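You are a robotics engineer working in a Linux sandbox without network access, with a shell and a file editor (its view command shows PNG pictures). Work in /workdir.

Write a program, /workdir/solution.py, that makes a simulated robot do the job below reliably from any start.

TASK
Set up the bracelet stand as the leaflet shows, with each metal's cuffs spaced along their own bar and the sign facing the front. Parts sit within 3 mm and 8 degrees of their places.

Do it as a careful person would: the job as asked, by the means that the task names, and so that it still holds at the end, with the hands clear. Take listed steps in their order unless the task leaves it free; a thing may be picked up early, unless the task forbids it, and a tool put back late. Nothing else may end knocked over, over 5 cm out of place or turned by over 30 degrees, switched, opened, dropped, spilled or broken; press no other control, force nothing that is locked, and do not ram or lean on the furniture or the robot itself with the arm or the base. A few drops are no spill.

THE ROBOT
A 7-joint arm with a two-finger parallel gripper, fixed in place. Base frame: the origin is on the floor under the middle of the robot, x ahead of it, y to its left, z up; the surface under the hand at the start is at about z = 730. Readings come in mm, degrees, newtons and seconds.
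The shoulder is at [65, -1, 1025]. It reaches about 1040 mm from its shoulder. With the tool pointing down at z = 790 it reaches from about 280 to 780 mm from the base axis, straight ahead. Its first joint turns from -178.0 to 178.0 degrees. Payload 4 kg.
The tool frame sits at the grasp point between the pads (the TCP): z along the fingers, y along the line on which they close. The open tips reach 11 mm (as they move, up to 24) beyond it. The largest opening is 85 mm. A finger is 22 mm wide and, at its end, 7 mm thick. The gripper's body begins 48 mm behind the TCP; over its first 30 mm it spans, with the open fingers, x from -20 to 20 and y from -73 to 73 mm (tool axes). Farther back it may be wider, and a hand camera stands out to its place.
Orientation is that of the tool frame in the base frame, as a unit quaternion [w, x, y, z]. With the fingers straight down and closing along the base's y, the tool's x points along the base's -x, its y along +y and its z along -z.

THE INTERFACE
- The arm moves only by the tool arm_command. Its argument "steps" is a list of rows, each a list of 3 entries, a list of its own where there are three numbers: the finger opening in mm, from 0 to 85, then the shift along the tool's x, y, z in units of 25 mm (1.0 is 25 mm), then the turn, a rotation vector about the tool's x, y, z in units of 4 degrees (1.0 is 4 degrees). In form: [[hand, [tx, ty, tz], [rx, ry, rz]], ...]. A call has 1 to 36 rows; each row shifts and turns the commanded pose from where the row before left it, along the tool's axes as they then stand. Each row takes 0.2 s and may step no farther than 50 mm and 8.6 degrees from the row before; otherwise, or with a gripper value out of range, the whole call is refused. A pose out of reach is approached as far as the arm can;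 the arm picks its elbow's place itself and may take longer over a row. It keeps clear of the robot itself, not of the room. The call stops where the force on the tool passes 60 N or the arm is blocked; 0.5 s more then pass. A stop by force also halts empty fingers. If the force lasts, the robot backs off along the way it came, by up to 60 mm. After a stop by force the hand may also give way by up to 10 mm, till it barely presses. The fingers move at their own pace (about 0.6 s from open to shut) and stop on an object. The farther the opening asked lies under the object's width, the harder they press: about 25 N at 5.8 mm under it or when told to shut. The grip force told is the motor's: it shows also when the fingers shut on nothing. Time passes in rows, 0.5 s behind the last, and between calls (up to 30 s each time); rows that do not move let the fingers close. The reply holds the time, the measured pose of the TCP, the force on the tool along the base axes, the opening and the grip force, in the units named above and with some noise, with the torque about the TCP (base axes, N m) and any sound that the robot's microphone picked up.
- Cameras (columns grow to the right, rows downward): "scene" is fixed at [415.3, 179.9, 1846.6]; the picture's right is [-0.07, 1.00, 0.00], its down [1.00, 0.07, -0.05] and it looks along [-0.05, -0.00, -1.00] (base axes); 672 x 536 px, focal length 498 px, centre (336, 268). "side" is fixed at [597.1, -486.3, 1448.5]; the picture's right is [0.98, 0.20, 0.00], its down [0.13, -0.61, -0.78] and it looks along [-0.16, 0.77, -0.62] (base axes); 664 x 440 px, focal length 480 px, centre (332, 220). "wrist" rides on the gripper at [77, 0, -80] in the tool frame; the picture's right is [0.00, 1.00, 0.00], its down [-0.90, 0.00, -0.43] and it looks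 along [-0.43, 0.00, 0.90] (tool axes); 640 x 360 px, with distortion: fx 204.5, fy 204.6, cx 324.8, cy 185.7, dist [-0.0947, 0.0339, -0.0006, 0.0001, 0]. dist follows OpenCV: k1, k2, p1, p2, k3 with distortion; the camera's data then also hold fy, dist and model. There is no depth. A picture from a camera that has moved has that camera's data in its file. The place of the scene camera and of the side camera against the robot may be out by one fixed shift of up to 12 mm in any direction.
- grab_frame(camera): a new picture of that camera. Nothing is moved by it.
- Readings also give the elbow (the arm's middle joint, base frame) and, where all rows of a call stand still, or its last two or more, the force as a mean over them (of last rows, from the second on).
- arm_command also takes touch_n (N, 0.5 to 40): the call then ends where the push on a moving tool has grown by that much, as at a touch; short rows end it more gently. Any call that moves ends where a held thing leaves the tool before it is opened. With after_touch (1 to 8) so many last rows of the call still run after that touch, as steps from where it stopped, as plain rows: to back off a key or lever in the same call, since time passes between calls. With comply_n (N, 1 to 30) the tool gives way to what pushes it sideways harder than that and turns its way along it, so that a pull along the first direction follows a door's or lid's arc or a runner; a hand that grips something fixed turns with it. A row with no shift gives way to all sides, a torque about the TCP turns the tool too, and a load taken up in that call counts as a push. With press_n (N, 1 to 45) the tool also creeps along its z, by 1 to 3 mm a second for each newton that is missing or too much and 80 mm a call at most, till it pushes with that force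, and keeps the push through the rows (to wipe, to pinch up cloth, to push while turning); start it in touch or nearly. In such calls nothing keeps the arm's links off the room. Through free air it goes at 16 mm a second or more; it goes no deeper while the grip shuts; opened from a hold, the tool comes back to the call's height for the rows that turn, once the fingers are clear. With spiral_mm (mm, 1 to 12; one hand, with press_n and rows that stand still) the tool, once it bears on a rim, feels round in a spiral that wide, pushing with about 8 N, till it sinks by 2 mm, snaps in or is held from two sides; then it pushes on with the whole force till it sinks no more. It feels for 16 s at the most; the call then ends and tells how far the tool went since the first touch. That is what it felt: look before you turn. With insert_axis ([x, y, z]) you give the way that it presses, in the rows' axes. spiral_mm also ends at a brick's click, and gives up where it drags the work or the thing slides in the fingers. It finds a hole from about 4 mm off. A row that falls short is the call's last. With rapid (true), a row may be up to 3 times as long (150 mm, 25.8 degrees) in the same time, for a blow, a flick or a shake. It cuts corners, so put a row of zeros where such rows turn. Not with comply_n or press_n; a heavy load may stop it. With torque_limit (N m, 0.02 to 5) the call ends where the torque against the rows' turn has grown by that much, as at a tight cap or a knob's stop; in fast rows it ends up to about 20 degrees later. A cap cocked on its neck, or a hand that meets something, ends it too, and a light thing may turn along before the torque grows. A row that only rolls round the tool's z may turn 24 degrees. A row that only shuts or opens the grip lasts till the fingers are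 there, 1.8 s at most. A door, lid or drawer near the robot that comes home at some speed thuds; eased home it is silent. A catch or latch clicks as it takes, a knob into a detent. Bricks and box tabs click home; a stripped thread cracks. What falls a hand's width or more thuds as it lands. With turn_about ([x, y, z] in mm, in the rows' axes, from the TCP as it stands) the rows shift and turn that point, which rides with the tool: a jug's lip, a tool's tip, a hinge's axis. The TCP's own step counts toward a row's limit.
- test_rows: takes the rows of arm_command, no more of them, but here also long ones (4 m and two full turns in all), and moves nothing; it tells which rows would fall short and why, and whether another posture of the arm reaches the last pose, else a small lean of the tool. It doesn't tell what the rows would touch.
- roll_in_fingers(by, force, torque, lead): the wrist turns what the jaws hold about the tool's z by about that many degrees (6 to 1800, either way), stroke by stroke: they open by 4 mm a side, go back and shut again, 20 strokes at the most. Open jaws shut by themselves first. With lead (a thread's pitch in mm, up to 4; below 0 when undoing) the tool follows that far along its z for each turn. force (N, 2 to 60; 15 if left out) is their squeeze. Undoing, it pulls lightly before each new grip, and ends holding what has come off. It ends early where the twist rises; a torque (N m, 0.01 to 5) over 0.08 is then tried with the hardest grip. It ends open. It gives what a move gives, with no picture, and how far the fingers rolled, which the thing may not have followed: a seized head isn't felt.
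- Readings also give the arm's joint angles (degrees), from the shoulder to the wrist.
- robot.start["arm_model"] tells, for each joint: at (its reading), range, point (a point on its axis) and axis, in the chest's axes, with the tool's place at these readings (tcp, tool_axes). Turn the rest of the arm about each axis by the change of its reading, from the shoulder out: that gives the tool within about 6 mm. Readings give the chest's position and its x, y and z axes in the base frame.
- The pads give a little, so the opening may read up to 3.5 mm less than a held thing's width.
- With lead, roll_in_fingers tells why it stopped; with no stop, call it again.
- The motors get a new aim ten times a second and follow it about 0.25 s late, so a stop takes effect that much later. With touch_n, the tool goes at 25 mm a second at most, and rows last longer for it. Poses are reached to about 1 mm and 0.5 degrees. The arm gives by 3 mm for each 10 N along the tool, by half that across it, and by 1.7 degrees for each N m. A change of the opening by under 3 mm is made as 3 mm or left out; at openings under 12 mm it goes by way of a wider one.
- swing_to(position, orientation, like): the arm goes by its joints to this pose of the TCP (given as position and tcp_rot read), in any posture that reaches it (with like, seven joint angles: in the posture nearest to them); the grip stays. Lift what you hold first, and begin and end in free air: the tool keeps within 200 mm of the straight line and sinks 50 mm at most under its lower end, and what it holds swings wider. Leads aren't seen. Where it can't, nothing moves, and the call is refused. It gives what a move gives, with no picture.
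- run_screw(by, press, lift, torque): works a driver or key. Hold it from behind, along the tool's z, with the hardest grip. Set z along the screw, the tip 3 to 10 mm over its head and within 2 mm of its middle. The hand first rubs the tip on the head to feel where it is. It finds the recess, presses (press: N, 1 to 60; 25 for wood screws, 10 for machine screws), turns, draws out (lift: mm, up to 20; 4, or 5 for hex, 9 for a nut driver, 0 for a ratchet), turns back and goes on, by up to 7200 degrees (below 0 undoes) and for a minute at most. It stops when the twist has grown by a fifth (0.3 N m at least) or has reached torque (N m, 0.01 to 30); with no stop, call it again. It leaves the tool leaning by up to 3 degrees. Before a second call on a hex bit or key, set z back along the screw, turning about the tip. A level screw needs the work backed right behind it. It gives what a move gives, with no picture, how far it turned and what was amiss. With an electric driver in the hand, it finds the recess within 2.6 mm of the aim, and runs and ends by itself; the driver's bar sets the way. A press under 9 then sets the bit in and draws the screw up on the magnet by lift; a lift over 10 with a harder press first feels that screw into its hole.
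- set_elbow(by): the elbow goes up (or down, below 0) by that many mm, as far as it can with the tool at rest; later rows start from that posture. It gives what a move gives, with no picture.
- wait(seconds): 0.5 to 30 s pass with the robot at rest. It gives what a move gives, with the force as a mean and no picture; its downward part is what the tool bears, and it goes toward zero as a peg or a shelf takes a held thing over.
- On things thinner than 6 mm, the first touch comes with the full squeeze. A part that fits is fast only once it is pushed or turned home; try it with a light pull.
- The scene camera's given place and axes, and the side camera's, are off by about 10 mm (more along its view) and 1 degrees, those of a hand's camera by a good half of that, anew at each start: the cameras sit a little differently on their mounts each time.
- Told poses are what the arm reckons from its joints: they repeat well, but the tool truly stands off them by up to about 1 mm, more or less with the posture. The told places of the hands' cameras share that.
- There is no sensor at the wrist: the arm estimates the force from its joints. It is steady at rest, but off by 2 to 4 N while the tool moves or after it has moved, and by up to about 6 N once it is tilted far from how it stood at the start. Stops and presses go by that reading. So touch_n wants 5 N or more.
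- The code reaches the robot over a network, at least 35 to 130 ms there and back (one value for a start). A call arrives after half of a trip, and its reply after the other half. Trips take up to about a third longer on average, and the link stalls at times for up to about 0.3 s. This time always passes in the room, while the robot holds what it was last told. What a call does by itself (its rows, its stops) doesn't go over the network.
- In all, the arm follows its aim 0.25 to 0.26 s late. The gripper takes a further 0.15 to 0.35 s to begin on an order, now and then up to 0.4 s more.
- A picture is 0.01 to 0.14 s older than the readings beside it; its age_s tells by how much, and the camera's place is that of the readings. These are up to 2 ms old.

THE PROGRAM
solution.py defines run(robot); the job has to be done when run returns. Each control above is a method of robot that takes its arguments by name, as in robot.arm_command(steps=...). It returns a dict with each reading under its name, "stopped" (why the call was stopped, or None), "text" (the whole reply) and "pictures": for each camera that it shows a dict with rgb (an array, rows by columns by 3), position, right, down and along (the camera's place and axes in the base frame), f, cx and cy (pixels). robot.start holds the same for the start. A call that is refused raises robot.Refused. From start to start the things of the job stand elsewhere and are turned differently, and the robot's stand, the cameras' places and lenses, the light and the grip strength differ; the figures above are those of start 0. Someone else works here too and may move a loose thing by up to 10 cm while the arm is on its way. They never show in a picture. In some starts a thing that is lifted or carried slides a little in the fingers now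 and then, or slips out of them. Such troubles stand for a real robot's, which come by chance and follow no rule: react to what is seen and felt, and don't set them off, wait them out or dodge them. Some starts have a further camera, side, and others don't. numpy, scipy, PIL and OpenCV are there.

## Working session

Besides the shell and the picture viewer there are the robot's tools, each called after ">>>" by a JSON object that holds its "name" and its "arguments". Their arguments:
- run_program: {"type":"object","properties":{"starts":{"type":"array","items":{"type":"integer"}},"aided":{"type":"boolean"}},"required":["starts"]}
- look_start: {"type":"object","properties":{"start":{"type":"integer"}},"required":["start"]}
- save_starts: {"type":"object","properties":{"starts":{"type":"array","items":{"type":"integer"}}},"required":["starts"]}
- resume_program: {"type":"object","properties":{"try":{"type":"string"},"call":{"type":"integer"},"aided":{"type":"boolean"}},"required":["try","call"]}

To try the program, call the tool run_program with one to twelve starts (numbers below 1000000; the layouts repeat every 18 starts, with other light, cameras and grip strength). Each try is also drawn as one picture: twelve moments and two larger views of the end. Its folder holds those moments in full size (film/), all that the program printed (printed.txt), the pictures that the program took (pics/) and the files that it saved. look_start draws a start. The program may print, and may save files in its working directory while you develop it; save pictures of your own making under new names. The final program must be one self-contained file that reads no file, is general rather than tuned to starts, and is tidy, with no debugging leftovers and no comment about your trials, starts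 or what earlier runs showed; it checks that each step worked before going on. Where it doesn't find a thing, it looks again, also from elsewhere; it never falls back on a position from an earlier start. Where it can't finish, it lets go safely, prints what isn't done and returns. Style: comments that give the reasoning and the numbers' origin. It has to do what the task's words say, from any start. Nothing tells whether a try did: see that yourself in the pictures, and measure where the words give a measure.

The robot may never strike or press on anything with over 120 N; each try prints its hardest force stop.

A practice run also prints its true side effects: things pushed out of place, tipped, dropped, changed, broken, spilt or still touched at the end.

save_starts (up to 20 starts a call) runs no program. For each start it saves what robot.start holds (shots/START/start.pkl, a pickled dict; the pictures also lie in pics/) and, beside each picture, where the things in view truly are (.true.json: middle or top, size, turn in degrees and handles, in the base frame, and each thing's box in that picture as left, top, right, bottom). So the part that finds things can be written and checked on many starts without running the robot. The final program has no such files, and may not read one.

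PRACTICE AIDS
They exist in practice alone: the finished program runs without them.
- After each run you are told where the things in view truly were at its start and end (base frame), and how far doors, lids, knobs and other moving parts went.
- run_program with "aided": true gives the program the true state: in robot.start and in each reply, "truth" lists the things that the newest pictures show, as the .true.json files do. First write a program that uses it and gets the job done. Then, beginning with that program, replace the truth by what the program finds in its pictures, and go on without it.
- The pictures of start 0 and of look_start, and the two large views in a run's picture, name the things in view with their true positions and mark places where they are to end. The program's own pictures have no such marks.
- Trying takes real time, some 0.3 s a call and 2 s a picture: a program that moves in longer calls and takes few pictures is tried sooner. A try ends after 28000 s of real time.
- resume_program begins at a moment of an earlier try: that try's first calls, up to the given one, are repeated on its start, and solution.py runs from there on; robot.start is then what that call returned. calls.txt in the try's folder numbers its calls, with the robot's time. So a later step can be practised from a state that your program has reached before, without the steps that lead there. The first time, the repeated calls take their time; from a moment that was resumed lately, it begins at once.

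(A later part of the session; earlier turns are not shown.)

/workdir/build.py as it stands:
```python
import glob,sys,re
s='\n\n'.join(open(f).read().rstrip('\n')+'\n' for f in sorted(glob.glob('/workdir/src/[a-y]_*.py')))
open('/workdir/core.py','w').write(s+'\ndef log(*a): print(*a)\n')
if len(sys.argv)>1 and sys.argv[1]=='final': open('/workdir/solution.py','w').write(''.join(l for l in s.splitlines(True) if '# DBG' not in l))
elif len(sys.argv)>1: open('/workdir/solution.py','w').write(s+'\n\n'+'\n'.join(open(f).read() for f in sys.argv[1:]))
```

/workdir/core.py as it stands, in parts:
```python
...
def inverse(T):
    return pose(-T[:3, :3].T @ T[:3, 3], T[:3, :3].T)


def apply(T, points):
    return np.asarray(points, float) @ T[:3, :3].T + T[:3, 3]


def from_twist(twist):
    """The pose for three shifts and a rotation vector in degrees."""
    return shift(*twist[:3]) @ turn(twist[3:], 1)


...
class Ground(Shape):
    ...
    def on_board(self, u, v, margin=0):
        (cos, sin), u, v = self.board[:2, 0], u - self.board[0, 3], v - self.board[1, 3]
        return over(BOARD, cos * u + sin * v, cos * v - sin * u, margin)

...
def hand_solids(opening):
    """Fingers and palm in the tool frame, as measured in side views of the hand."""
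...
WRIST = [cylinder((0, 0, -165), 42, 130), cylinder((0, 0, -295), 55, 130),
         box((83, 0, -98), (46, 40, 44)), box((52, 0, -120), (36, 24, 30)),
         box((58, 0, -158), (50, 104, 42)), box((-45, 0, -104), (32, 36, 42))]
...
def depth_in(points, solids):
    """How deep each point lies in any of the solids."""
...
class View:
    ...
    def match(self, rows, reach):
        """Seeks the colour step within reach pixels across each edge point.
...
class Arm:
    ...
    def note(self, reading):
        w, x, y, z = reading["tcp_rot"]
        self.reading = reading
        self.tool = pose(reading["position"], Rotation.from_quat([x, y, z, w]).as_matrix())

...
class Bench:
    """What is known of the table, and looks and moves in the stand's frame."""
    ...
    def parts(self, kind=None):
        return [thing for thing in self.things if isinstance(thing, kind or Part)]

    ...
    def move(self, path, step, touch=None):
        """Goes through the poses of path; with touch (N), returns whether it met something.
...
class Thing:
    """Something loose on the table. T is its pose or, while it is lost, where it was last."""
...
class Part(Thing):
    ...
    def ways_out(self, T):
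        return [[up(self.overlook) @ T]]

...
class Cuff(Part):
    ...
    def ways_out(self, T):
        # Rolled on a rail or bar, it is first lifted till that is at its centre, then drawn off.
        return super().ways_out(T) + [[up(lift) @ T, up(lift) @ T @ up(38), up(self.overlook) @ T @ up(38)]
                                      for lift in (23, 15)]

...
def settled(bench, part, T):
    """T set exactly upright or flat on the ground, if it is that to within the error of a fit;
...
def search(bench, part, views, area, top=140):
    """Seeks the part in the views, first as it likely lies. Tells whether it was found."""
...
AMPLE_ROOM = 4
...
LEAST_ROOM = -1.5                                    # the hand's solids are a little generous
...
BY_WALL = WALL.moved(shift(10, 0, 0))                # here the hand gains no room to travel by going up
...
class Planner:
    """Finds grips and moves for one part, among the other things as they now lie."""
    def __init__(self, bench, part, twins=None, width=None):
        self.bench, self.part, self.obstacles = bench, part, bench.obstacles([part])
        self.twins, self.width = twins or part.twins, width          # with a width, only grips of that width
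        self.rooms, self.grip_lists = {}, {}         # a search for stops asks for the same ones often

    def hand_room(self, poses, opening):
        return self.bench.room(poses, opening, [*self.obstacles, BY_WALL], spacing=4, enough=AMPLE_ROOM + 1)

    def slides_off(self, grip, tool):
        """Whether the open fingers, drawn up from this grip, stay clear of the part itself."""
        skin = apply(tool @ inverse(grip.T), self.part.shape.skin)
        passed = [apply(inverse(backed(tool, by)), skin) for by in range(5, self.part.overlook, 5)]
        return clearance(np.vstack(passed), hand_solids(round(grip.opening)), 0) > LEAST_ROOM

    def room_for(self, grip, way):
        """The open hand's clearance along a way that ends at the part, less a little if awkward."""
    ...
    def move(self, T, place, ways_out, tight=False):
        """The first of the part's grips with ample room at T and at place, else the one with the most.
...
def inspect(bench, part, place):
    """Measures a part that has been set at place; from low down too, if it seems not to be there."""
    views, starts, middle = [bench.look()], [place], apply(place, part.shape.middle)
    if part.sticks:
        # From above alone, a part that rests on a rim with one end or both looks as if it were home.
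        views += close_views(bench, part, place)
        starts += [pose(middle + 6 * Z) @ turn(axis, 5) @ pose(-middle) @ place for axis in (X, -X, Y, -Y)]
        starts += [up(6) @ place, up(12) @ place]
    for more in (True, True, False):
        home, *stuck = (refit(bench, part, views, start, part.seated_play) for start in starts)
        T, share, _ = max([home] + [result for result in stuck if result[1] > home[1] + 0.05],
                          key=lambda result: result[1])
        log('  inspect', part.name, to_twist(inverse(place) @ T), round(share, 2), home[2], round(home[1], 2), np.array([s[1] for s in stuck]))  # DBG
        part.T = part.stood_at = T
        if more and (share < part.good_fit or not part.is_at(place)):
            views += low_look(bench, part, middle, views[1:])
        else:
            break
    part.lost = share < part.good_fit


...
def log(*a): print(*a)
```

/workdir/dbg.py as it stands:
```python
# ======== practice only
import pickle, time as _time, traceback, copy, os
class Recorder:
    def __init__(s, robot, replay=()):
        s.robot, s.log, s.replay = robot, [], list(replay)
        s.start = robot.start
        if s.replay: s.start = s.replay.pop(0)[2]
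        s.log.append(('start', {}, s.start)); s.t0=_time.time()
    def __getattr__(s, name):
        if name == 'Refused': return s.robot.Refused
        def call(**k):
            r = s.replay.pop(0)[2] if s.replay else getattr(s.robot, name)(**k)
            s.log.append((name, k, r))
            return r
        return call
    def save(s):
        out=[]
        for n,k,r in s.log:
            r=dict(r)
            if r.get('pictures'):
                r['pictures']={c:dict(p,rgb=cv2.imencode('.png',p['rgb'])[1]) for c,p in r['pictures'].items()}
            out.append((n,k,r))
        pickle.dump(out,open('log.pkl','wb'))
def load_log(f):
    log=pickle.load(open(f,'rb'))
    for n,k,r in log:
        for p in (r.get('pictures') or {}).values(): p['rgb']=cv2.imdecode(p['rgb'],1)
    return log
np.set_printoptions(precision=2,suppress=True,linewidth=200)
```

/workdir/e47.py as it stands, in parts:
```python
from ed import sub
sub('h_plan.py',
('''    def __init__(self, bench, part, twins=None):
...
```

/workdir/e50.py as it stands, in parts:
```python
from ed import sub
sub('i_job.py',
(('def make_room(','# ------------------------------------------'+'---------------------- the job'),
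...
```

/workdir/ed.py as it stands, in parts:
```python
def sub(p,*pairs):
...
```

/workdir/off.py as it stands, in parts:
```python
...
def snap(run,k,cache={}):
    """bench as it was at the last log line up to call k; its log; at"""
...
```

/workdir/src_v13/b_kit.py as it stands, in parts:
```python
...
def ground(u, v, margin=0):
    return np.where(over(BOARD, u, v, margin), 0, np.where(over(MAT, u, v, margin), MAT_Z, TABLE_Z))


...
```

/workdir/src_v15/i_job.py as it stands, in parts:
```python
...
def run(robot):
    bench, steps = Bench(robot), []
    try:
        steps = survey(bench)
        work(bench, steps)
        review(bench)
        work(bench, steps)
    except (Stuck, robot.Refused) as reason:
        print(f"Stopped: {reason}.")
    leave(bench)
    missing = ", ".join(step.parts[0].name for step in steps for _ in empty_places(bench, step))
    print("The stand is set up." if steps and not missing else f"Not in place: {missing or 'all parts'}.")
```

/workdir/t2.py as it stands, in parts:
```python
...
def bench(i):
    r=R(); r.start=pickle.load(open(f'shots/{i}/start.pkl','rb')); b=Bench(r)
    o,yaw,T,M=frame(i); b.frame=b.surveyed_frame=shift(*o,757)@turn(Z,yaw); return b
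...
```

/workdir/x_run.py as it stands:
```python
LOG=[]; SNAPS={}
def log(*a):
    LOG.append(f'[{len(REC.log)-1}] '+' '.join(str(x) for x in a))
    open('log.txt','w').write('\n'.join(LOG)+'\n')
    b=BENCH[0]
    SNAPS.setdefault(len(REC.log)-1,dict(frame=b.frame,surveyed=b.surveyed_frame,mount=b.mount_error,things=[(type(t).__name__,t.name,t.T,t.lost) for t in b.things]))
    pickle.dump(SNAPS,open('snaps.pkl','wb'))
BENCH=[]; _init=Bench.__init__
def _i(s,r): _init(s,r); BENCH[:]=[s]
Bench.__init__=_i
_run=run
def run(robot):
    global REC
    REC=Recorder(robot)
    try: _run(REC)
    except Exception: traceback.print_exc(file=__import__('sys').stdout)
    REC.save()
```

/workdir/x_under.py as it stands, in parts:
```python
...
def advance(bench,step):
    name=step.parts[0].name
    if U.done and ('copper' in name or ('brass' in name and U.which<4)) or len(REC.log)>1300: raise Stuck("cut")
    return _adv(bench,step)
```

```bash
cd /workdir && cp core.py core_old.py && cat > e51.py <<'E'
from ed import sub
sub('h_plan.py',
('''        self.rooms, self.grip_lists = {}, {}         # a search for stops asks for the same ones often

    def hand_room(self, poses, opening):
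        return self.bench.room(poses, opening, [*self.obstacles, BY_WALL], spacing=4, enough=AMPLE_ROOM + 1)
''',
'''        self.rooms, self.grip_lists = {}, {}         # a search for stops asks for the same ones often
        others = np.vstack([apply(other.T, other.shape.skin) for other in bench.parts() if other is not part])
        self.tops = others[others[:, 2] > 20]

    def hand_room(self, poses, opening):
        """The hand's least clearance at these poses. What stands or hangs high it must not even brush;
        that is told from those parts' own points, as the hand's points never get deep into a thin wall."""
        room = self.bench.room(poses, opening, [*self.obstacles, BY_WALL], spacing=4, enough=AMPLE_ROOM + 1)
        hand = hand_solids(round(opening)) + WRIST
        brushed = (depth_in(apply(inverse(T), self.tops), hand).any() for T in poses)
        return -np.inf if LEAST_ROOM - 1 < room < AMPLE_ROOM + 1 and any(brushed) else room
'''))
sub('i_job.py',
('''        part.T = part.stood_at = T
        if more''','''        part.T = part.stood_at = T if bench.ground.on_board(*place[:2, 3]) else settled(bench, part, T)
        if more'''))
E
python3 e51.py && python3 build.py dbg.py x_run.py && cat > t107.py <<'E'
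import re,sys,time
import off, core as N, core_old as O
from off import *
def clone(M,b,lg):
    class R: start=lg[0][2]
    c=M.Bench(R); c.frame,c.surveyed_frame,c.mount_error=b.frame,b.surveyed_frame,b.mount_error
    for t in b.things:
        x=M.Thing(t.name,M.LEAFLET,t.T) if type(t).__name__=='Thing' else getattr(M,type(t).__name__)(t.name,t.T); x.lost=t.lost; c.things.append(x)
    c.arm.note(b.arm.reading); return c
for run in sys.argv[1:]:
    L=open(f'runs/{run}/log.txt').read().split('\n'); tt=[0,0]; n=0
    for i,l in enumerate(L):
        m=re.match(r'\[(\d+)\] plan ((?:\w+ )?(?:side|bar|cuff|post|ring|sign)) (-?[\d.]+) ([\d.]+) \d+ \[(.*)\]',l)
        if not m or 'nudge' in l: continue
        m2=re.search(r' at \[(.*?)\]',L[i+1])
        if not m2: continue
        b,lg,_=snap(run,int(m[1])); place=from_twist(np.array(m[5].split(),float)); at=np.array(m2[1].split(),float)[:3]
        k=min(range(len(b.things)),key=lambda j:np.linalg.norm(b.things[j].T[:3,3]-at)); res=[]
        for j,M in enumerate((O,N)):
            c=clone(M,b,lg); t=time.time(); P=M.Planner(c,c.things[k]); w=P.ways_out(c.things[k].T)
            res.append(P.move(c.things[k].T,place,w) or P.move(c.things[k].T,place,w,True)); tt[j]+=time.time()-t
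        n+=1
        if bool(res[0])!=bool(res[1]) or res[0] and (not np.allclose(res[0].grip.T,res[1].grip.T) or abs(res[0].room-res[1].room)>1e-6):
            print('  DIFF',run,l[:70],[r and (round(r.room,1),r.grip.width) for r in res],flush=True)
    print(run,n,np.round(tt,1),flush=True)
E
ls -d runs/05[0-9]_*/snaps.pkl | tr '\n' ' '
```

```text
runs/054_start168/snaps.pkl runs/054_start171/snaps.pkl runs/055_start1/snaps.pkl runs/055_start5/snaps.pkl runs/055_start6/snaps.pkl runs/055_start9/snaps.pkl runs/056_start11/snaps.pkl runs/056_start14/snaps.pkl runs/056_start3/snaps.pkl runs/056_start7/snaps.pkl runs/058_start183/snaps.pkl runs/059_start11/snaps.pkl runs/059_start116/snaps.pkl runs/059_start130/snaps.pkl runs/059_start183/snaps.pkl 
```

```bash
cd /workdir && python3 - <<'E'
import glob,re,os
best={}
for f in sorted(glob.glob('runs/*/snaps.pkl')):
    d=os.path.dirname(f); s=int(d.split('start')[1])
    t=open(d+'/log.txt').read()
    if 'plan sign' in t and 'plan side' in t and os.path.exists(d+'/log.pkl'): best[s%18]=d[5:]
print(sorted(best)); L=[best[k] for k in sorted(best)]
open('o1.txt','w').write(' '.join(L[::2])+' 059_start11'); open('o2.txt','w').write(' '.join(L[1::2])+' 059_start116 059_start130 059_start183')
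E
export OMP_NUM_THREADS=1; (timeout 560 python3 t107.py $(cat o1.txt) > o3.txt 2>&1 &) ; timeout 560 python3 t107.py $(cat o2.txt) > o4.txt 2>&1; sleep 5; cat o3.txt o4.txt
```

```text
[0, 1, 2, 3, 4, 5, 6, 7, 8, 9, 10, 11, 12, 13, 14, 15, 16, 17]
Traceback (most recent call last):
  File "/workdir/t107.py", line 18, in <module>
    k=min(range(len(b.things)),key=lambda j:np.linalg.norm(b.things[j].T[:3,3]-at)); res=[]
  File "/workdir/t107.py", line 18, in <lambda>
    k=min(range(len(b.things)),key=lambda j:np.linalg.norm(b.things[j].T[:3,3]-at)); res=[]
                                                           ~~~~~~~~~~~~~^^^^^^
TypeError: 'NoneType' object is not subscriptable
Traceback (most recent call last):
  File "/workdir/t107.py", line 18, in <module>
    k=min(range(len(b.things)),key=lambda j:np.linalg.norm(b.things[j].T[:3,3]-at)); res=[]
  File "/workdir/t107.py", line 18, in <lambda>
    k=min(range(len(b.things)),key=lambda j:np.linalg.norm(b.things[j].T[:3,3]-at)); res=[]
                                                           ~~~~~~~~~~~~~^^^^^^
TypeError: 'NoneType' object is not subscriptable
```

```bash
cd /workdir && cat o1.txt; echo; cat o2.txt; echo; sed -i 's/^        k=min(range/        b.things=[t for t in b.things if t.T is not None]\n        k=min(range/' t107.py
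export OMP_NUM_THREADS=1; (timeout 560 python3 t107.py $(cat o1.txt) > o3.txt 2>&1 &) ; timeout 560 python3 t107.py $(cat o2.txt) > o4.txt 2>&1; sleep 5; cat o3.txt o4.txt
```

```text
041_start144 041_start146 041_start148 055_start6 046_start152 046_start154 046_start156 056_start14 041_start142 059_start11
055_start1 056_start3 055_start5 056_start7 055_start9 056_start11 046_start157 046_start159 041_start143 059_start116 059_start130 059_start183
041_start144 20 [2.9 2.6]
041_start146 18 [1.8 1.9]
041_start148 18 [1.8 1.9]
055_start6 19 [2.2 2.2]
046_start152 20 [3.3 3.3]
046_start154 20 [2.  1.9]
046_start156 18 [2.2 2.3]
  DIFF 056_start14 [726] plan sign 4.5 6 1 [  13.72 -114.8   -12.     -0.     -0.     -5. [(np.float64(-1.4), 6), None]
056_start14 20 [3.  3.1]
041_start142 18 [1.8 1.9]
  DIFF 059_start11 [653] plan brass cuff -1.4 4.1 1 [-207.79   90.    -11.5  -127.28   -0 [(np.float64(-1.4), 4.1), None]
  DIFF 059_start11 [910] plan aluminium cuff 2.8 58 1 [287.   30.   16.8   0.    0.  180. [(np.float64(2.8), 58), (np.float64(1.5), 13)]
059_start11 17 [8.3 9. ]
055_start1 18 [2.2 2.3]
  DIFF 056_start3 [936] plan sign 4.6 6 1 [  24.08 -112.91  -12.      0.      0.     -1. [(np.float64(-1.1), 6), None]
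056_start3 19 [2.8 2.9]
055_start5 18 [2.4 2.5]
056_start7 18 [2.4 2.5]
055_start9 18 [3. 3.]
056_start11 18 [2.  2.1]
046_start157 18 [1.7 1.8]
046_start159 23 [3.3 3.4]
041_start143 19 [5.  5.1]
  DIFF 059_start116 [767] plan brass cuff -1.2 4.1 3 [-458.44  -48.44  -20.5   100.84   41 [(np.float64(-1.2), 4.1), None]
  DIFF 059_start116 [984] plan brass cuff -1.3 4.1 1 [-197.79  150.    -11.5  -127.28   -0 [(np.float64(-0.2), 4.1), None]
059_start116 24 [15.5 17.7]
059_start130 13 [2.5 2.6]
059_start183 14 [0.9 0.9]
```

```bash
cd /workdir && sed -i 's/len(REC.log)>1300/len(REC.log)>1700/' x_under.py && python3 build.py dbg.py x_under.py x_run.py && python3 names.py | grep -v "unused local"; awk 'length>110 && !/# DBG/' src/*.py
```

```text
unused globals ['run']
unused methods []
stored never loaded []
```

>>> {"name": "run_program", "arguments": {"starts": [116,11], "aided": true}}

```text
start 116: the program ran to its end; ended at 975 s after 469 calls; force stops 0; side effects: none; picture: runs/060_start116/film.png
truly, at the start (base frame, mm): stepped side middle [252.0, 513.0, 811.0], turned -45.0 degrees; stepped side middle [286.0, 479.0, 811.0], turned -45.0 degrees; velvet bar middle [316.0, 435.0, 751.0], turned 45.0 degrees; velvet bar middle [355.0, 396.0, 751.0], turned 45.0 degrees; velvet bar middle [394.0, 357.0, 751.0], turned 45.0 degrees; copper cuff middle [728.0, -19.0, 776.0], turned -45.0 degrees; copper cuff middle [623.0, -56.0, 776.0], turned -45.0 degrees; copper cuff middle [832.0, 18.0, 776.0], turned -45.0 degrees; brass cuff middle [691.0, -124.0, 776.0], turned -45.0 degrees; brass cuff middle [694.0, 15.0, 776.0], turned -45.0 degrees; brass cuff middle [798.0, 52.0, 776.0], turned -45.0 degrees; aluminium cuff middle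 [764.0, 86.0, 776.0], turned -45.0 degrees; aluminium cuff middle [762.0, -53.0, 776.0], turned -45.0 degrees; aluminium cuff middle [657.0, -90.0, 776.0], turned -45.0 degrees; shop sign middle [230.0, 292.0, 760.0], turned -45.0 degrees; ring post middle [631.0, 3.0, 776.0], turned 48.0 degrees
truly, at the end (base frame, mm): stepped side middle [399.0, 267.0, 816.0], turned -45.0 degrees; stepped side middle [540.0, 125.0, 816.0], turned -45.0 degrees; velvet bar middle [514.0, 239.0, 878.0], turned -45.0 degrees; velvet bar middle [469.0, 197.0, 848.0], turned -45.0 degrees; velvet bar middle [425.0, 153.0, 818.0], turned -45.0 degrees; copper cuff middle [728.0, -19.0, 776.0], turned -45.0 degrees; copper cuff middle [623.0, -56.0, 776.0], turned -45.0 degrees; copper cuff middle [832.0, 18.0, 776.0], turned -45.0 degrees; brass cuff middle [691.0, -124.0, 776.0], turned -45.0 degrees; brass cuff middle [694.0, 15.0, 776.0], turned -45.0 degrees; brass cuff middle [798.0, 52.0, 776.0], turned -45.0 degrees; aluminium cuff middle [514.0, 240.0, 865.0], turned -45.0 degrees; aluminium cuff middle [553.0, 201.0, 865.0], turned -44.0 degrees; aluminium cuff middle [475.0, 279.0, 865.0], turned -45.0 degrees; shop sign middle [230.0, 292.0, 760.0], turned -45.0 degrees; ring post middle [631.0, 3.0, 776.0], turned 48.0 degrees
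Trouble: the aluminium cuff slipped out of the fingers.
Stopped: cut.
Not in place: brass cuff, brass cuff, brass cuff, copper cuff, copper cuff, copper cuff, post, brass ring, silver ring, sign.

start 11: the program ran to its end; ended at 1258 s after 553 calls; force stops 0; side effects: none; picture: runs/060_start11/film.png
truly, at the start (base frame, mm): stepped side middle [441.0, 184.0, 811.0], turned -90.0 degrees; stepped side middle [441.0, 136.0, 811.0], turned -90.0 degrees; velvet bar middle [431.0, 84.0, 751.0], turned 0.0 degrees; velvet bar middle [431.0, 29.0, 751.0], turned 0.0 degrees; velvet bar middle [431.0, -26.0, 751.0], turned 0.0 degrees; copper cuff middle [401.0, -528.0, 776.0], turned -90.0 degrees; copper cuff middle [301.0, -480.0, 776.0], turned -90.0 degrees; copper cuff middle [501.0, -576.0, 776.0], turned -90.0 degrees; brass cuff middle [301.0, -576.0, 776.0], turned -90.0 degrees; brass cuff middle [401.0, -480.0, 776.0], turned -90.0 degrees; brass cuff middle [501.0, -528.0, 776.0], turned -90.0 degrees; aluminium cuff middle [501.0, -480.0, 776.0], turned -90.0 degrees; aluminium cuff middle [401.0, -576.0, 776.0], turned -90.0 degrees; aluminium cuff middle [301.0, -528.0, 776.0], turned -90.0 degrees; shop sign middle [269.0, 44.0, 760.0], turned -90.0 degrees; ring post middle [589.0, 3.0, 767.0], turned 102.0 degrees
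truly, at the end (base frame, mm): stepped side middle [371.0, -93.0, 816.0], turned -90.0 degrees; stepped side middle [371.0, -293.0, 816.0], turned -90.0 degrees; velvet bar middle [433.0, -194.0, 878.0], turned -90.0 degrees; velvet bar middle [371.0, -192.0, 848.0], turned -90.0 degrees; velvet bar middle [309.0, -192.0, 818.0], turned -90.0 degrees; copper cuff middle [401.0, -528.0, 776.0], turned -90.0 degrees; copper cuff middle [301.0, -480.0, 776.0], turned -90.0 degrees; copper cuff middle [501.0, -576.0, 776.0], turned -90.0 degrees; brass cuff middle [301.0, -576.0, 776.0], turned -90.0 degrees; brass cuff middle [401.0, -480.0, 776.0], turned -90.0 degrees; brass cuff middle [501.0, -528.0, 776.0], turned -90.0 degrees; aluminium cuff middle [433.0, -192.0, 865.0], turned -90.0 degrees; aluminium cuff middle [433.0, -138.0, 865.0], turned -90.0 degrees; aluminium cuff middle [433.0, -248.0, 865.0], turned -90.0 degrees; shop sign middle [269.0, 44.0, 760.0], turned -90.0 degrees; ring post middle [589.0, 3.0, 767.0], turned 102.0 degrees
Trouble: the bar slipped out of the fingers.
Trouble: the fingers, at 0 mm, do not hold the bar as they should.
Trouble: the aluminium cuff slipped out of the fingers.
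Trouble: the aluminium cuff has shifted in the fingers.
Trouble: the bar slipped out of the fingers.
Stopped: cut.
Not in place: brass cuff, brass cuff, brass cuff, copper cuff, copper cuff, copper cuff, post, brass ring, silver ring, sign.
```

```bash
cd /workdir; sed -n 20,200p runs/060_start11/log.txt | cut -c1-165 | grep -v "hang \|  board\|gauge\|stock"
```

```text
[76]   down False [ 0.17  0.34 -0.35  0.17  0.15 -0.19] [1.8, -1.0, -0.2] [16.7, 31.0, -11.7, 105.0, 8.5, 44.4, -32.8]
[78]   in hand [ 0.03  0.55  0.47  0.22 -0.29  0.  ] 0.9 91 8.8
[80]   in hand [ 0.02  0.51  0.46  0.18 -0.3   0.05] 0.86 91 8.8
[82]   in hand [-0.15  0.45  0.57  0.19 -0.01  0.02] 0.94 90 8.8
[84]   seat 0 False [0.4  0.6  1.67] [0.7, -1.0, 5.7] [-19.8, 20.5, -4.7, 122.4, 3.0, 37.2, 13.0]
[94]   inspect side [ 0.16  0.67  0.98 -0.02  0.06 -0.02] 0.9 962 0.9 [0.53 0.88 0.85 0.45 0.9  0.54]
[94] plan bar 4.8 24 1 [  0. -62.  61.   0.   0.   0.]
[98] bar at [-167.29   60.26   -6.     -0.19   -0.07   89.96] moved [ 0.11  0.74  0.31  0.47  0.03 -0.06] 0.92
[100]   down False [-0.99 -0.17  0.28  0.04  0.05 -0.37] [3.3, -1.6, 1.8] [-10.8, 39.8, -9.8, 111.0, 11.3, 30.2, -6.2]
[102]   in hand [ 0.56  0.39 -1.78  0.01 -2.07  0.14] 0.87 94 24.0
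[104]   in hand [ 0.52  0.44 -1.58  0.02 -1.88  0.13] 0.94 94 24.0
[105] TROUBLE the bar slipped out of the fingers [-166.55  111.17  149.51] 231.2
[117]   still at bar [(-143.0, 86.0, -6.0, 0.49), (-142.0, 87.0, 15.0, 0.2)]
[124]   confirm bar [-143.44   85.73   -6.17   66.61   70.47   72.41] 0.87 0.47 3 -0.2
[124] plan bar 4.8 24 1 [  0. -62.  61.   0.   0.   0.]
[128] bar at [-143.74   85.59   -5.93    2.3     2.64   93.18] moved [-0.13  0.3   0.26  4.69  0.13 -0.02] 0.83
[130]   down False [-0.01 -0.77 -0.01 -0.13 -0.23  0.04] [1.8, -0.6, 0.7] [-12.8, 40.0, -4.1, 109.3, -3.4, 32.0, 15.7]
[132]   in hand [ 0.42  0.32 -2.99 -0.02 -0.95 -0.22] 0.82 92 24.3
[134]   in hand [ 0.29  0.29 -2.49 -0.03 -0.66 -0.15] 0.93 94 24.3
[138]   in hand [ 0.36  0.25 -2.14 -0.03 -0.95 -0.14] 0.88 94 24.3
[140]   seat 0 False [-0.47 -0.23  0.32] [1.7, -2.1, -0.3] [-28.1, 22.2, 18.2, 127.2, -15.4, 31.0, -31.9]
[150]   inspect bar [-0.64 -0.56  0.55  0.14 -0.    0.04] 0.89 606 0.89 [0.91 0.88 0.74 0.89 0.89 0.72]
[150] plan bar 4.8 24 1 [ 0.  0. 91.  0.  0.  0.]
[154] bar at [-222.1    60.3    -6.18    2.24    2.52   90.  ] moved [0.2  0.19 0.3  1.31 0.14 0.01] 0.94
[156]   down False [ 0.23  0.01 -0.4   0.07  0.11 -0.06] [2.2, -0.9, 0.5] [-4.0, 38.0, -9.6, 115.7, 9.9, 27.0, -12.4]
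[158]   in hand [ 0.  0. -0.  0.  0. -0.] 0.0 62 0.0
[160] TROUBLE the fingers, at 0 mm, do not hold the bar as they should [-219.79   85.74   67.46] 339.8
[173]   still at bar [(-193.0, 41.0, 24.0, 0.09), (-197.0, 65.0, -6.0, 0.03)]
[173]   search bar (90, 84) [(-165.0, 27.0, -5.0, 0.49), (-172.0, -13.0, -5.0, 0.27), (-176.0, -39.0, -5.0, 0.18), (-179.0, -63.0, -8.0, 0.16)]
[180]   confirm bar [-165.18   27.47   -6.    111.89 -131.16  -12.64] 0.9 0.5 3 0.0
[180] plan bar 2.2 24 1 [  0.   0.  91.   0.   0. 180.]
[183] bar at [-165.1    27.63   -5.58    8.77    7.64   80.65] moved [ 0.17  0.02  0.42 -0.32  0.11 -0.05] 0.94
[185]   down False [ 0.67 -0.21 -0.38 -0.04 -0.14  0.23] [2.8, -1.6, 1.6] [-5.6, 33.5, -1.7, 130.3, 0.8, 26.5, -6.0]
[187]   in hand [-0.52  0.4  -0.43  0.    1.59 -0.02] 0.92 63 24.3
[189]   in hand [-0.49  0.37 -0.63 -0.    1.36 -0.01] 0.87 63 24.3
[193]   in hand [-0.47  0.32 -0.31 -0.    1.5   0.01] 0.94 62 24.3
[195]   seat 0 False [-0.53  0.05 -0.04] [3.1, -2.2, 0.0] [-43.5, 20.2, -3.5, 123.9, 4.9, 21.4, 125.2]
[206]   inspect bar [ 1.1   0.08  0.6  -0.37 -0.05  0.08] 0.91 540 0.91 [0.93 0.9  0.75 0.71 0.91 0.72]
[206] plan bar 4.7 24 1 [  0.  62. 121.   0.   0.   0.]
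[209] bar at [-277.22   60.24   -6.33    2.86    3.14   89.92] moved [ 0.22  0.27  0.3   1.44  0.11 -0.02] 0.9
[211]   down False [ 0.31 -0.08  0.13  0.04 -0.08 -0.  ] [2.7, 0.3, 1.3] [8.6, 38.2, -2.8, 114.3, 0.4, 27.7, -11.2]
[213]   in hand [ 0.33  0.24 -2.78 -0.02 -0.41 -0.12] 0.69 93 24.0
[215]   in hand [ 0.33  0.28 -2.7  -0.01 -0.43 -0.12] 0.85 93 24.0
[218]   in hand [ 0.42  0.3  -2.18 -0.   -0.48 -0.06] 0.82 94 24.0
[220]   seat 0 False [ 0.17  0.13 -0.27] [1.0, -2.1, 1.4] [-13.8, 28.5, 23.3, 100.9, -12.1, 55.1, -48.3]
[230]   inspect bar [0.73 0.19 0.44 0.31 0.03 0.01] 0.84 597 0.84 [0.88 0.86 0.72 0.75 0.84 0.75]
[230] plan aluminium cuff 4.7 13 1 [-55.   62.  105.8   0.    0.    0. ]
[232] aluminium cuff at [334.79 -70.    17.28   0.04  -0.08   0.09] moved [ 0.54 -0.04  0.04  0.   -0.05  0.33] 0.88
[234]   down False [ 1.04 -0.71  0.37 -0.02  0.19 -0.06] [2.6, -1.5, 3.2] [-68.2, 50.1, -0.5, 78.3, 0.3, 51.5, 68.0]
[236]   in hand [-0.05  0.51 -0.12  0.19  0.08  0.35] 0.88 43 12.8
[238]   in hand [-0.05  0.51 -0.04  0.17  0.07  0.36] 0.86 43 12.8
[242] DROP aluminium cuff [ 13.   -31.11 105.  ]
[245] TROUBLE the aluminium cuff slipped out of the fingers [ 39.36 -30.73 141.16] 516.9
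[256]   still at aluminium cuff [(319.0, -83.0, 35.0, 0.09), (341.0, -95.0, 30.0, 0.07)]
[256]   search aluminium cuff (0, 90, 76) [(17.0, -31.0, 26.0, 0.45), (8.0, -51.0, 44.0, 0.2), (19.0, 5.0, 7.0, 0.16)]
[264]   confirm aluminium cuff [ 18.95 -30.72  24.45  -0.54  -0.54  90.68] 0.75 0.34 3 -0.3
[264] plan aluminium cuff 4.8 13 1 [-55.   62.  105.8   0.    0.    0. ]
[268] aluminium cuff at [382.85  30.    17.54   0.05   0.19  -0.02] moved [ 0.12 -0.01 -0.01 -0.    0.23  0.43] 0.84
[270]   down False [-0.93  0.78 -0.43  0.1   0.28 -0.06] [1.2, -0.9, 1.4] [-61.6, 61.3, 0.4, 52.2, -0.8, 66.6, 62.2]
[272]   in hand [ 0.2   0.05  0.57  0.13 -0.6  -0.2 ] 0.89 46 12.8
[274]   in hand [ 0.14  0.02  0.4   0.13 -0.43 -0.21] 0.83 46 12.8
[278]   in hand [ 0.26  0.03  0.45  0.13 -0.7  -0.23] 0.91 46 12.8
[280]   seat 0 False [0.57 0.77 1.92] [2.2, -0.2, 7.2] [-24.1, 21.6, -2.7, 114.4, 1.3, 43.8, 20.7]
[284]   inspect aluminium cuff [-0.26  0.11  0.07 -0.   -0.01  0.74] 1.0 48 1.0 []
[300] plan aluminium cuff 4.8 13 1 [  0.   62.  105.8   0.    0.    0. ]
[304] aluminium cuff at [286.13 130.07  17.45   0.12   1.46  -0.55] moved [-0.49 -0.05  0.   -0.01  1.41 -0.33] 0.97
[306]   down False [-0.29  0.56 -0.9   0.27  0.1  -0.16] [0.8, -1.9, 1.4] [-46.4, 58.8, 8.5, 58.1, -9.5, 65.0, 54.8]
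[308]   in hand [ 0.15  0.26  0.51  0.18 -0.47 -0.13] 1.0 46 12.8
[310]   in hand [-0.19  0.09 -1.51  0.03  0.61  0.04] 0.27 44 12.8
[310]   in hand [ 0.22  0.65  8.16  0.16 -1.03  0.21] 0.17 53 12.8
[310]   in hand [ 0.    0.68 13.45  0.14 -0.24  0.19] 0.34 50 12.8
[310] TROUBLE the aluminium cuff has shifted in the fingers [286.04 103.76  95.83] 700.6
[311]   touch [286.71 104.6   47.63] [-0.2, -0.2, 2.9]
[327]   still at aluminium cuff [(288.0, 132.0, 20.0, 0.41), (287.0, 155.0, 12.0, 0.15)]
[335]   confirm aluminium cuff [287.83 131.63  17.7   -0.15  22.19 175.91] 0.65 0.34 3 0.2
[335] plan aluminium cuff 4.8 13 1 [  0.   62.  105.8   0.    0.    0. ]
[337] aluminium cuff at [287.79 131.46  17.6  -14.36   0.04  -2.59] moved [-0.04 -0.14 -0.14  0.01  0.12  0.12] 0.96
[339]   down False [ 0.32 -0.12 -0.57 -0.14  0.   -0.15] [1.1, -0.3, 0.4] [-43.6, 63.5, 6.2, 47.0, 1.2, 76.1, 44.0]
[341]   in hand [ 0.17  0.18  0.5   0.11 -0.31 -0.01] 0.98 44 12.8
[343]   in hand [ 0.19  0.18  0.4   0.1  -0.47  0.01] 1.0 44 12.8
[346]   in hand [-0.2   0.03 -1.63 -0.01  1.06  0.07] 0.67 51 12.8
[346]   in hand [-0.21  0.2   0.87  0.11  0.53  0.02] 1.0 46 12.8
[348]   seat 0 False [ 0.   -0.21  1.7 ] [0.6, -0.7, 2.5] [-30.0, 21.7, 1.7, 114.8, -4.8, 39.6, 35.2]
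[351]   inspect aluminium cuff [-0.53 -0.28  0.1   0.    0.07  0.37] 1.0 48 1.0 []
[365] plan bar 4.5 24 1 [-370.    280.    -15.23    0.      0.    180.  ]
[369] bar at [ -1.2    0.62  91.51   0.3    0.25 179.88] moved [ 0.1  -0.7  -0.09  0.54 -0.14 -0.2 ] 0.95
[371]   down False [ 0.1   0.66  0.41  0.14 -0.27  0.1 ] [1.7, -0.1, 0.6] [-37.0, 22.3, -11.7, 117.9, 7.1, 41.0, 110.5]
[373]   in hand [ 0.12  0.37 -2.39  0.02 -0.42 -0.05] 0.83 89 24.0
[375]   in hand [ 0.1   0.34 -2.48  0.01 -0.29 -0.04] 0.95 93 24.0
[379]   in hand [-1.27  0.37 -3.57  0.01  3.88  0.05] 0.86 101 24.0
[379]   slid [-1.21  0.   -1.17 -0.01  4.3   0.1 ]
[381]   seat 0 False [0.27 0.74 0.75] [1.1, -1.6, 0.8] [16.4, 60.9, -10.3, 61.1, 14.9, 60.8, 61.0]
[391]   inspect bar [-0.51 -0.37  0.18 -0.7  -0.1   0.06] 0.88 622 0.88 [0.91 0.85 0.9  0.87 0.89 0.9 ]
[391] plan bar 4.5 24 1 [-380.    200.    -15.23    0.      0.      0.  ]
[396] bar at [  0.34 -61.03  61.84   0.41  -0.02  -0.14] moved [ 0.99  1.53  0.29  0.27 -0.01 -0.17] 0.97
[398]   down False [-0.03 -0.27 -1.   -0.11 -0.26 -0.11] [1.5, -0.3, 1.2] [-5.9, 20.2, 30.8, 133.2, -20.9, 30.9, -36.7]
[400]   in hand [-0.44  0.34 -0.99 -0.    1.55  0.06] 0.96 80 24.0
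[402]   in hand [-0.43  0.37 -1.   -0.    1.52  0.05] 0.98 80 24.0
[406]   in hand [-0.42  0.36 -0.84 -0.01  1.5   0.08] 1.0 80 24.0
[408]   seat 0 False [-0.2   1.34  1.24] [2.9, -3.2, 2.4] [37.3, 53.4, 23.0, 80.6, -23.7, 51.0, -97.5]
[418]   inspect bar [-0.62  2.04  0.54 -1.26 -0.22  1.28] 0.83 592 0.83 [0.8  0.86 0.83 0.66 0.83 0.68]
[418] plan aluminium cuff 4.5 13 1 [335.  -70.   16.8   0.    0.    0. ]
[422] aluminium cuff at [ 18.92 -30.94  24.47  -0.75  -0.33  91.1 ] moved [-0.21  0.04  0.02  0.01  0.27  0.42] 0.94
[424]   down False [-0.19  0.04 -0.02  0.05 -0.04  0.23] [0.7, -1.0, 1.0] [-39.9, 31.1, 0.0, 120.6, 1.4, 28.1, 129.6]
[426]   in hand [-0.14  0.09 -0.7   0.01  0.15  0.08] 0.82 44 12.8
[428]   in hand [-0.06  0.2  -0.09  0.09 -0.13  0.07] 0.77 44 12.8
[432]   in hand [-0.14  0.22 -0.62  0.1   0.18  0.08] 0.93 44 12.8
[434]   seat 0 False [-0.34  0.4   0.93] [0.8, -1.1, 5.4] [-57.0, 51.0, 20.6, 78.8, -20.3, 53.7, 82.7]
[437]   inspect aluminium cuff [-0.76 -0.05  0.01 -0.   -0.    0.16] 0.88 48 0.88 []
[437] plan bar 4.5 24 1 [  0. -62.  61.   0.   0.   0.]
[441] bar at [-380.22  202.01  -14.92   -2.19   -0.01    1.42] moved [ 0.39 -0.04  0.27 -0.92  0.01  0.13] 0.87
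[443]   down False [-0.58  0.27 -0.34 -0.16 -0.33  0.02] [0.5, -0.5, 2.0] [32.6, 52.9, 15.0, 79.8, -16.5, 50.1, -101.1]
[445]   in hand [-0.69  0.25 -1.45 -0.    2.39 -0.15] 0.9 79 24.3
[447]   in hand [-0.49  0.23 -0.89 -0.03  1.72 -0.24] 0.99 78 24.3
[447]   slid [ 0.18 -0.02  0.57 -0.02 -0.67 -0.08]
[452]   in hand [-0.63  0.22 -1.49 -0.03  2.28 -0.11] 0.96 78 24.3
[454]   seat 0 False [0.12 0.06 1.86] [0.7, -0.8, 5.2] [-10.6, 18.4, 24.3, 134.6, -16.7, 28.1, -41.5]
[465]   inspect bar [-1.03 -0.09  0.61 -0.03 -0.09 -0.03] 0.9 562 0.9 [0.9  0.9  0.82 0.9  0.9  0.47]
[465] plan bar 4.7 24 1 [ 0.  0. 91.  0.  0.  0.]
[468] bar at [-369.18  280.46  -15.28   -0.19    1.97 -179.93] moved [-0.32 -0.09 -0.07 -0.56 -0.12  0.  ] 0.99
[470]   down False [-0.19 -0.06  0.08  0.04  0.36  0.28] [-0.2, -1.1, 0.8] [11.4, 59.9, -16.0, 64.7, 16.1, 56.7, 61.6]
[472]   in hand [ 0.2   0.43 -2.28  0.02 -0.61 -0.15] 0.93 94 24.0
[474]   in hand [ 0.18  0.4  -2.02  0.01 -0.82 -0.14] 0.89 94 24.0
[476] TROUBLE the bar slipped out of the fingers [-306.47  276.2   184.5 ] 1098.8
[486]   still at bar [(-335.0, 282.0, -14.0, 0.3), (-358.0, 289.0, -14.0, 0.26)]
[495]   confirm bar [-314.77  275.35  -15.13   92.19  -13.15  -12.51] 0.9 0.59 3 -0.1
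[495] plan bar 4.8 24 1 [ 0.  0. 91.  0.  0.  0.]
[497] bar at [-314.72  276.62  -14.72   -0.93   -5.27  163.55] moved [ 0.31 -1.26  0.35 -0.83  0.12 -0.13] 0.97
[499]   down False [ 0.51 -0.32 -0.94  0.04  0.05  0.24] [0.8, -1.8, 0.0] [6.0, 58.7, -17.0, 67.8, 18.1, 55.5, 48.0]
[501]   in hand [-0.07  0.46 -2.77  0.02  0.07 -0.02] 0.92 95 24.0
[503]   in hand [-0.08  0.43 -2.58  0.02 -0.09 -0.02] 0.89 95 24.0
[507]   in hand [-0.09  0.45 -2.75  0.02 -0.01  0.01] 0.87 95 24.0
[509]   seat 0 False [ 0.59 -0.23  0.29] [1.7, -1.0, 0.6] [-22.2, 22.7, 19.2, 117.2, -14.5, 40.0, -39.3]
[519]   inspect bar [-0.48  0.08  0.38  0.13  0.   -0.18] 0.89 598 0.89 [0.87 0.86 0.7  0.7  0.89 0.71]
[519] plan aluminium cuff 4.7 13 1 [ 55.   62.  105.8   0.    0.    0. ]
[521] aluminium cuff at [333.76 -70.1   16.84  -0.     1.48  -0.25] moved [-0.48 -0.05  0.04 -0.    1.48 -0.41] 0.85
[523]   down False [ 0.55 -0.06  0.98 -0.17  0.17  0.26] [1.1, -1.7, 0.9] [-70.3, 51.1, -3.9, 76.4, 2.9, 53.8, 65.6]
[525]   in hand [-0.02  0.33 -0.52  0.06  0.12  0.29] 0.95 43 12.8
[527]   in hand [-0.08  0.36 -0.55  0.07  0.2   0.31] 0.91 43 12.8
[530]   in hand [ 0.04  0.37 -0.4   0.07  0.02  0.33] 0.95 43 12.8
[532]   seat 0 False [0.8  0.4  0.57] [1.4, -0.6, 2.7] [-40.3, 27.6, -6.1, 104.7, 3.4, 47.7, 32.7]
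[536]   inspect aluminium cuff [-0.24 -0.28  0.04  0.    0.95 -0.47] 0.96 55 0.96 []
```

```bash
cd /workdir && sed -n 1,60p src/a_geometry.py; sed -n 1,60p src/b_kit.py; cat src/d_arm.py
```

```text
"""Sets up the bracelet stand in the order of its leaflet.

Everything is planned in the stand's frame, which goes with the mat: the origin lies on top of the
base board as that comes in the kit, midway between its two long slots; u runs to the right (to the
cuff racks), v to the back (to the leaflet), z up. Lengths are in mm, angles in degrees, poses are
4 x 4 matrices.

The sizes of the kit were measured by triangulation in hand-camera pictures; the places of the
parts on the finished stand are read off the leaflet. Where the kit lies, how the hand camera sits
on its mount and where each part is are found anew, by fitting these shapes to edges in pictures.
"""
import collections
import functools
import itertools

import cv2
import numpy as np
from scipy.spatial.transform import Rotation


class Trouble(Exception):
    """A step did not go as it should; the text says what was seen or felt."""


class Stuck(Exception):
    """The job cannot go on."""


# ---------------------------------------------------------------- poses

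X, Y, Z = np.eye(3)


def pose(position=(0, 0, 0), rotation=np.eye(3)):
    T = np.eye(4)
    T[:3, :3], T[:3, 3] = rotation, position
    return T


def shift(x, y, z):
    return pose((x, y, z))


def up(height):
    return shift(0, 0, height)


def turn(axis, degrees):
    return pose(rotation=cv2.Rodrigues(np.radians(degrees) * np.asarray(axis, float))[0])


def inverse(T):
    return pose(-T[:3, :3].T @ T[:3, 3], T[:3, :3].T)


def apply(T, points):
    return np.asarray(points, float) @ T[:3, :3].T + T[:3, 3]


def from_twist(twist):
# ---------------------------------------------------------------- the kit

MAT_Z, TABLE_Z = -18, -27
TABLE_HEIGHT = 730                                   # in the robot's frame, as the task gives it
TABLE = ((0, 215, TABLE_Z), (1134, 780))             # middle of the top, size
MAT = ((35, 30, MAT_Z), (860, 320))
BOARD = ((35, -10, 0), (320, 210))
SLOT_U, SLOT_SIZE = 100, (10, 121)
SIGN_V, SIGN_SLOT_SIZE = -103.7, (141.4, 7)
HOLE, HOLE_SIZE = (160, -40), (14.8, 14.8)
TAB_DEPTH, PEG_DEPTH, SIGN_DEPTH = 13.5, 13, 12
NOTCHES = ((-62, 55), (0, 85), (62, 115))            # v and z of their floors, front to back
BAR_RADIUS, BAR_END = 12, 12
CUFF_RADIUS, CUFF_WALL, CUFF_WIDTH = 29, 1.8, 13
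CUFF_GAP = 64                                        # degrees of its round that are open, at the bottom
CUFF_DROP = CUFF_RADIUS - CUFF_WALL - BAR_RADIUS     # from a bar's axis to the middle of a cuff on it
CUFF_PLACES = (-55, 0, 55)                           # along the bar, from the view "from above"
CUFF_METALS = ("copper", "brass", "aluminium")       # front to back, as the leaflet shows
FLANGE_TOP, RING_HEIGHT = 10.5, 8.4
RACK_V, RACK_U, RAIL_TOP = (-70, 30, 130), (246, 424), 44
RACK_PLACES = (287, 335, 383)
SIDE_HOLDERS = ((-329, 70), (-377, 70))
BAR_PLACES = ((-167, 60), (-222, 60), (-277, 60))
SIGN_HOLDER, HOLDER_TOP = (-237, -102), -8
HALF_TURN = (np.eye(4), turn(Z, 180))


def side_shape():
    outline = [(-85, 0), (-60, 0), (-60, -TAB_DEPTH), (60, -TAB_DEPTH), (60, 0), (85, 0)]
    solids = [box((0, 0, -TAB_DEPTH / 2), (9, 120, TAB_DEPTH))]
    for (v, floor), (front, back) in zip(NOTCHES[::-1], ((31, 85), (-31, 31), (-85, -31))):
        top = floor + 15
        outline += [(back, top), (v + 9, top), (v + 6.5, top - 2.5), (v + 6.5, floor),
                    (v - 6.5, floor), (v - 6.5, top - 2.5), (v - 9, top), (front, top)]
        solids += [link((front, floor / 2), (back, floor / 2), floor, 9),
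                   link((front, floor + 7.5), (v - 8, floor + 7.5), 15, 9),
                   link((v + 8, floor + 7.5), (back, floor + 7.5), 15, 9)]
    return Shape([prism_edges(outline, 9)], solids)


def bar_shape():
    velvet = lathe_edges([(0, -94), (BAR_RADIUS, -94), (BAR_RADIUS, 94), (0, 94)], 5)
    ends = [((s * 103, 0, 0), (18, BAR_END, BAR_END)) for s in (-1, 1)]
    return Shape([moved_edges(turn(Y, 90), velvet)] + [box_edges(*end, 2) for end in ends],
                 [cylinder((0, 0, 0), BAR_RADIUS, 188, True)] + [box(*end) for end in ends],
                 [half @ turn(X, roll) for half in HALF_TURN for roll in (0, 90, 180, 270)])


def cuff_shape():
    def arc(radius, count):
        angles = np.radians(np.linspace(-90 + CUFF_GAP / 2, 270 - CUFF_GAP / 2, count))
        return radius * np.c_[np.cos(angles), np.sin(angles)]

    outline = np.vstack([arc(CUFF_RADIUS, 45), arc(CUFF_RADIUS - CUFF_WALL, 45)[::-1]])
    middle = arc(CUFF_RADIUS - CUFF_WALL / 2, 15)
    solids = [link(a, b, 1.2, CUFF_WIDTH) for a, b in zip(middle, middle[1:])]
    return Shape([prism_edges(outline, CUFF_WIDTH, creases=False)], solids, HALF_TURN)


def post_shape():
# ---------------------------------------------------------------- the arm

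class Arm:
    """Kinematics and motion, in the robot's frame."""

    def __init__(self, robot):
        self.robot, self.reading = robot, robot.start
        model = robot.start["arm_model"]
        chest = pose(robot.start["chest position"], np.transpose(robot.start["chest axes"]))
        self.zero, self.limits = np.array(model["at"]), np.array(model["range"])
        self.points = apply(chest, model["point"])
        self.axes = unit(np.array(model["axis"]) @ chest[:3, :3].T)
        axes = Rotation.from_matrix(np.transpose(model["tool_axes"])).as_matrix()
        self.tool_at_zero = chest @ pose(model["tcp"], axes)
        self.wrist_length = np.linalg.norm(self.points[5] - self.tool_at_zero[:3, 3])
        self.tool = pose(robot.start["position"], self.tool_at_zero[:3, :3])
        self.opening = 85

    @property
    def width(self):
        return self.reading["gripper_width"]

    def note(self, reading):
        w, x, y, z = reading["tcp_rot"]
        self.reading = reading
        self.tool = pose(reading["position"], Rotation.from_quat([x, y, z, w]).as_matrix())

    def forward(self, joints):
        """The tool's pose at these joint angles, and a point and the direction of each axis."""
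        T, points, axes = np.eye(4), [], []
        for point, axis, angle in zip(self.points, self.axes, joints - self.zero):
            points.append(apply(T, point))
            axes.append(T[:3, :3] @ axis)
            R = turn(axis, angle)[:3, :3]
            T = T @ pose(point - R @ point, R)
        return T @ self.tool_at_zero, np.array(points), np.array(axes)

    def solve(self, T):
        """Joint angles for T with the elbow up (third joint at zero), limits aside; or None."""
        wrist = apply(T, (0, 0, -self.wrist_length)) - self.points[0]
        swing = np.degrees(np.arctan2(wrist[1], wrist[0]))
        yaw = np.degrees(np.arctan2(T[1, 1], T[0, 1])) + 90
        joints, free = np.array([swing, 30, 0, 90, 0, 60, yaw - swing]), [0, 1, 3, 4, 5, 6]
        for _ in range(25):
            now, points, axes = self.forward(joints)
            spin = cv2.Rodrigues(T[:3, :3] @ now[:3, :3].T)[0].ravel()
            error = np.r_[T[:3, 3] - now[:3, 3], 300 * spin]
            if np.linalg.norm(error) < 0.05:
                return (joints + 180) % 360 - 180
            J = np.vstack([np.cross(axes, now[:3, 3] - points).T, 300 * axes.T])[:, free]
            step = np.degrees(np.linalg.solve(J.T @ J + 50 * np.eye(6), J.T @ error))
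            joints[free] += step * min(1, 25 / np.abs(step).max())
        return None

    def posture(self, T, spare=1):
        """Joint angles for T, if it is reached with that share of the usual room to the limits."""
        joints = self.solve(T)
        if joints is None:
            return None
        low, high = (self.limits + spare * np.outer([10, 10, 0, 0, 60, 6, 15], (1, -1))).T
        # Elbow and wrist stay bent: through a straight wrist the arm flips into another posture.
        low[3], low[5] = 22, 4 + spare * max(6, 0.2 * abs(joints[4]) - 2)
        high[3] -= 10 * max(spare - 1, 0)            # some places near the base need the elbow's full bend
        return joints if np.all((low <= joints) & (joints <= high)) else None

    def is_plain(self):
        joints = self.reading["joint angles"]
        return abs(joints[2]) < 45 and joints[5] > 0

    def azimuth(self):
        return np.degrees(np.arctan2(self.tool[1, 3], self.tool[0, 3]))

    def face(self, azimuth):
        """Takes up a plain posture high over the table: elbow up, camera away from the base."""
        for radius, height, tilt in itertools.product((470, 530), (330, 390), (0, 15)):
            T = turn(Z, azimuth) @ shift(radius, 0, TABLE_HEIGHT + height) @ hand_down(0, tilt)
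            x, y, z, w = Rotation.from_matrix(T[:3, :3]).as_quat().tolist()
            try:
                self.note(self.robot.swing_to(position=T[:3, 3].tolist(), orientation=[w, x, y, z],
                                              like=self.solve(T).tolist()))
            except self.robot.Refused:
                continue
            return not self.reading["stopped"]
        return False

    def send(self, poses, **options):
        """One row for each pose. Returns why the arm stopped on the way, or None.

        Rows start from the measured pose, which makes up for the friction that has left the tool
        some tenths of a mm beside its last aim.
        """
        for first in range(0, len(poses), 36):
            path = ([self.tool] + poses)[first:first + 37]
            twists = [to_twist(inverse(a) @ b) for a, b in zip(path, path[1:])]
            rows = [[self.opening, (t[:3] / 25).tolist(), (t[3:] / 4).tolist()] for t in twists]
            self.note(self.robot.arm_command(steps=rows, **options))
            if self.reading["stopped"]:
                break
        return self.reading["stopped"]

    def follow(self, path, step, **options):
        """Goes through the poses of path by up to step mm a row, starting and ending gently."""
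        path = [self.tool] + list(path)
        rows_needed = [max(d / step, a / min(7, step / 4), 1e-6)
                       for d, a in (apart(a, b) for a, b in zip(path, path[1:]))]
        marks = np.r_[0, np.cumsum(rows_needed)]
        ramp = 3 if step > 12 else 1
        count = next(n for n in itertools.count(1)
                     if sum(min(k + 1, n - k, ramp) for k in range(n)) >= marks[-1] * ramp)
        speeds = np.array([min(k + 1, count - k, ramp) for k in range(count)], float)
        poses = []
        for mark in np.cumsum(speeds) / speeds.sum() * marks[-1]:
            k = min(np.searchsorted(marks, mark), len(path) - 1) - 1
            poses.append(between(path[k], path[k + 1], (mark - marks[k]) / rows_needed[k]))
        return self.send(poses, **options)

    def raise_elbow(self):
        """Rows that turn the wrist let the elbow drift aside; the plans count on it being up."""
        if abs(self.reading["joint angles"][2]) > 25:
            self.note(self.robot.set_elbow(by=60))

    def set_fingers(self, opening):
        self.opening = float(opening)
        return self.send([self.tool])
```

```bash
cd /workdir && cat > e52.py <<'E'
from ed import sub
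sub('i_job.py',('''    except (Stuck, robot.Refused) as reason:
''','''    except Exception as reason:                      # whatever stops the job, the hand must be freed
'''))
E
python3 e52.py && python3 build.py final && python3 names.py | grep -v "unused local"; awk 'length>110' solution.py; grep -n "DBG\|log(\|truth\|open(" solution.py; wc solution.py; md5sum solution.py; rm -rf src_v16; cp -r src src_v16; cp solution.py final_v16.py
```

```text
unused globals ['run']
unused methods []
stored never loaded []
1710:    return np.median(np.log(colours[:, :2] / colours[:, 1:]), axis=0) if len(colours) > 4 else None
1825:            patch = np.log(sample(view.image, view.project(points)[0]).sum(axis=2) + 10)
  2502  17025 127492 solution.py
4fc66c49b1bd74b2d3661ae428e66b16  solution.py
```

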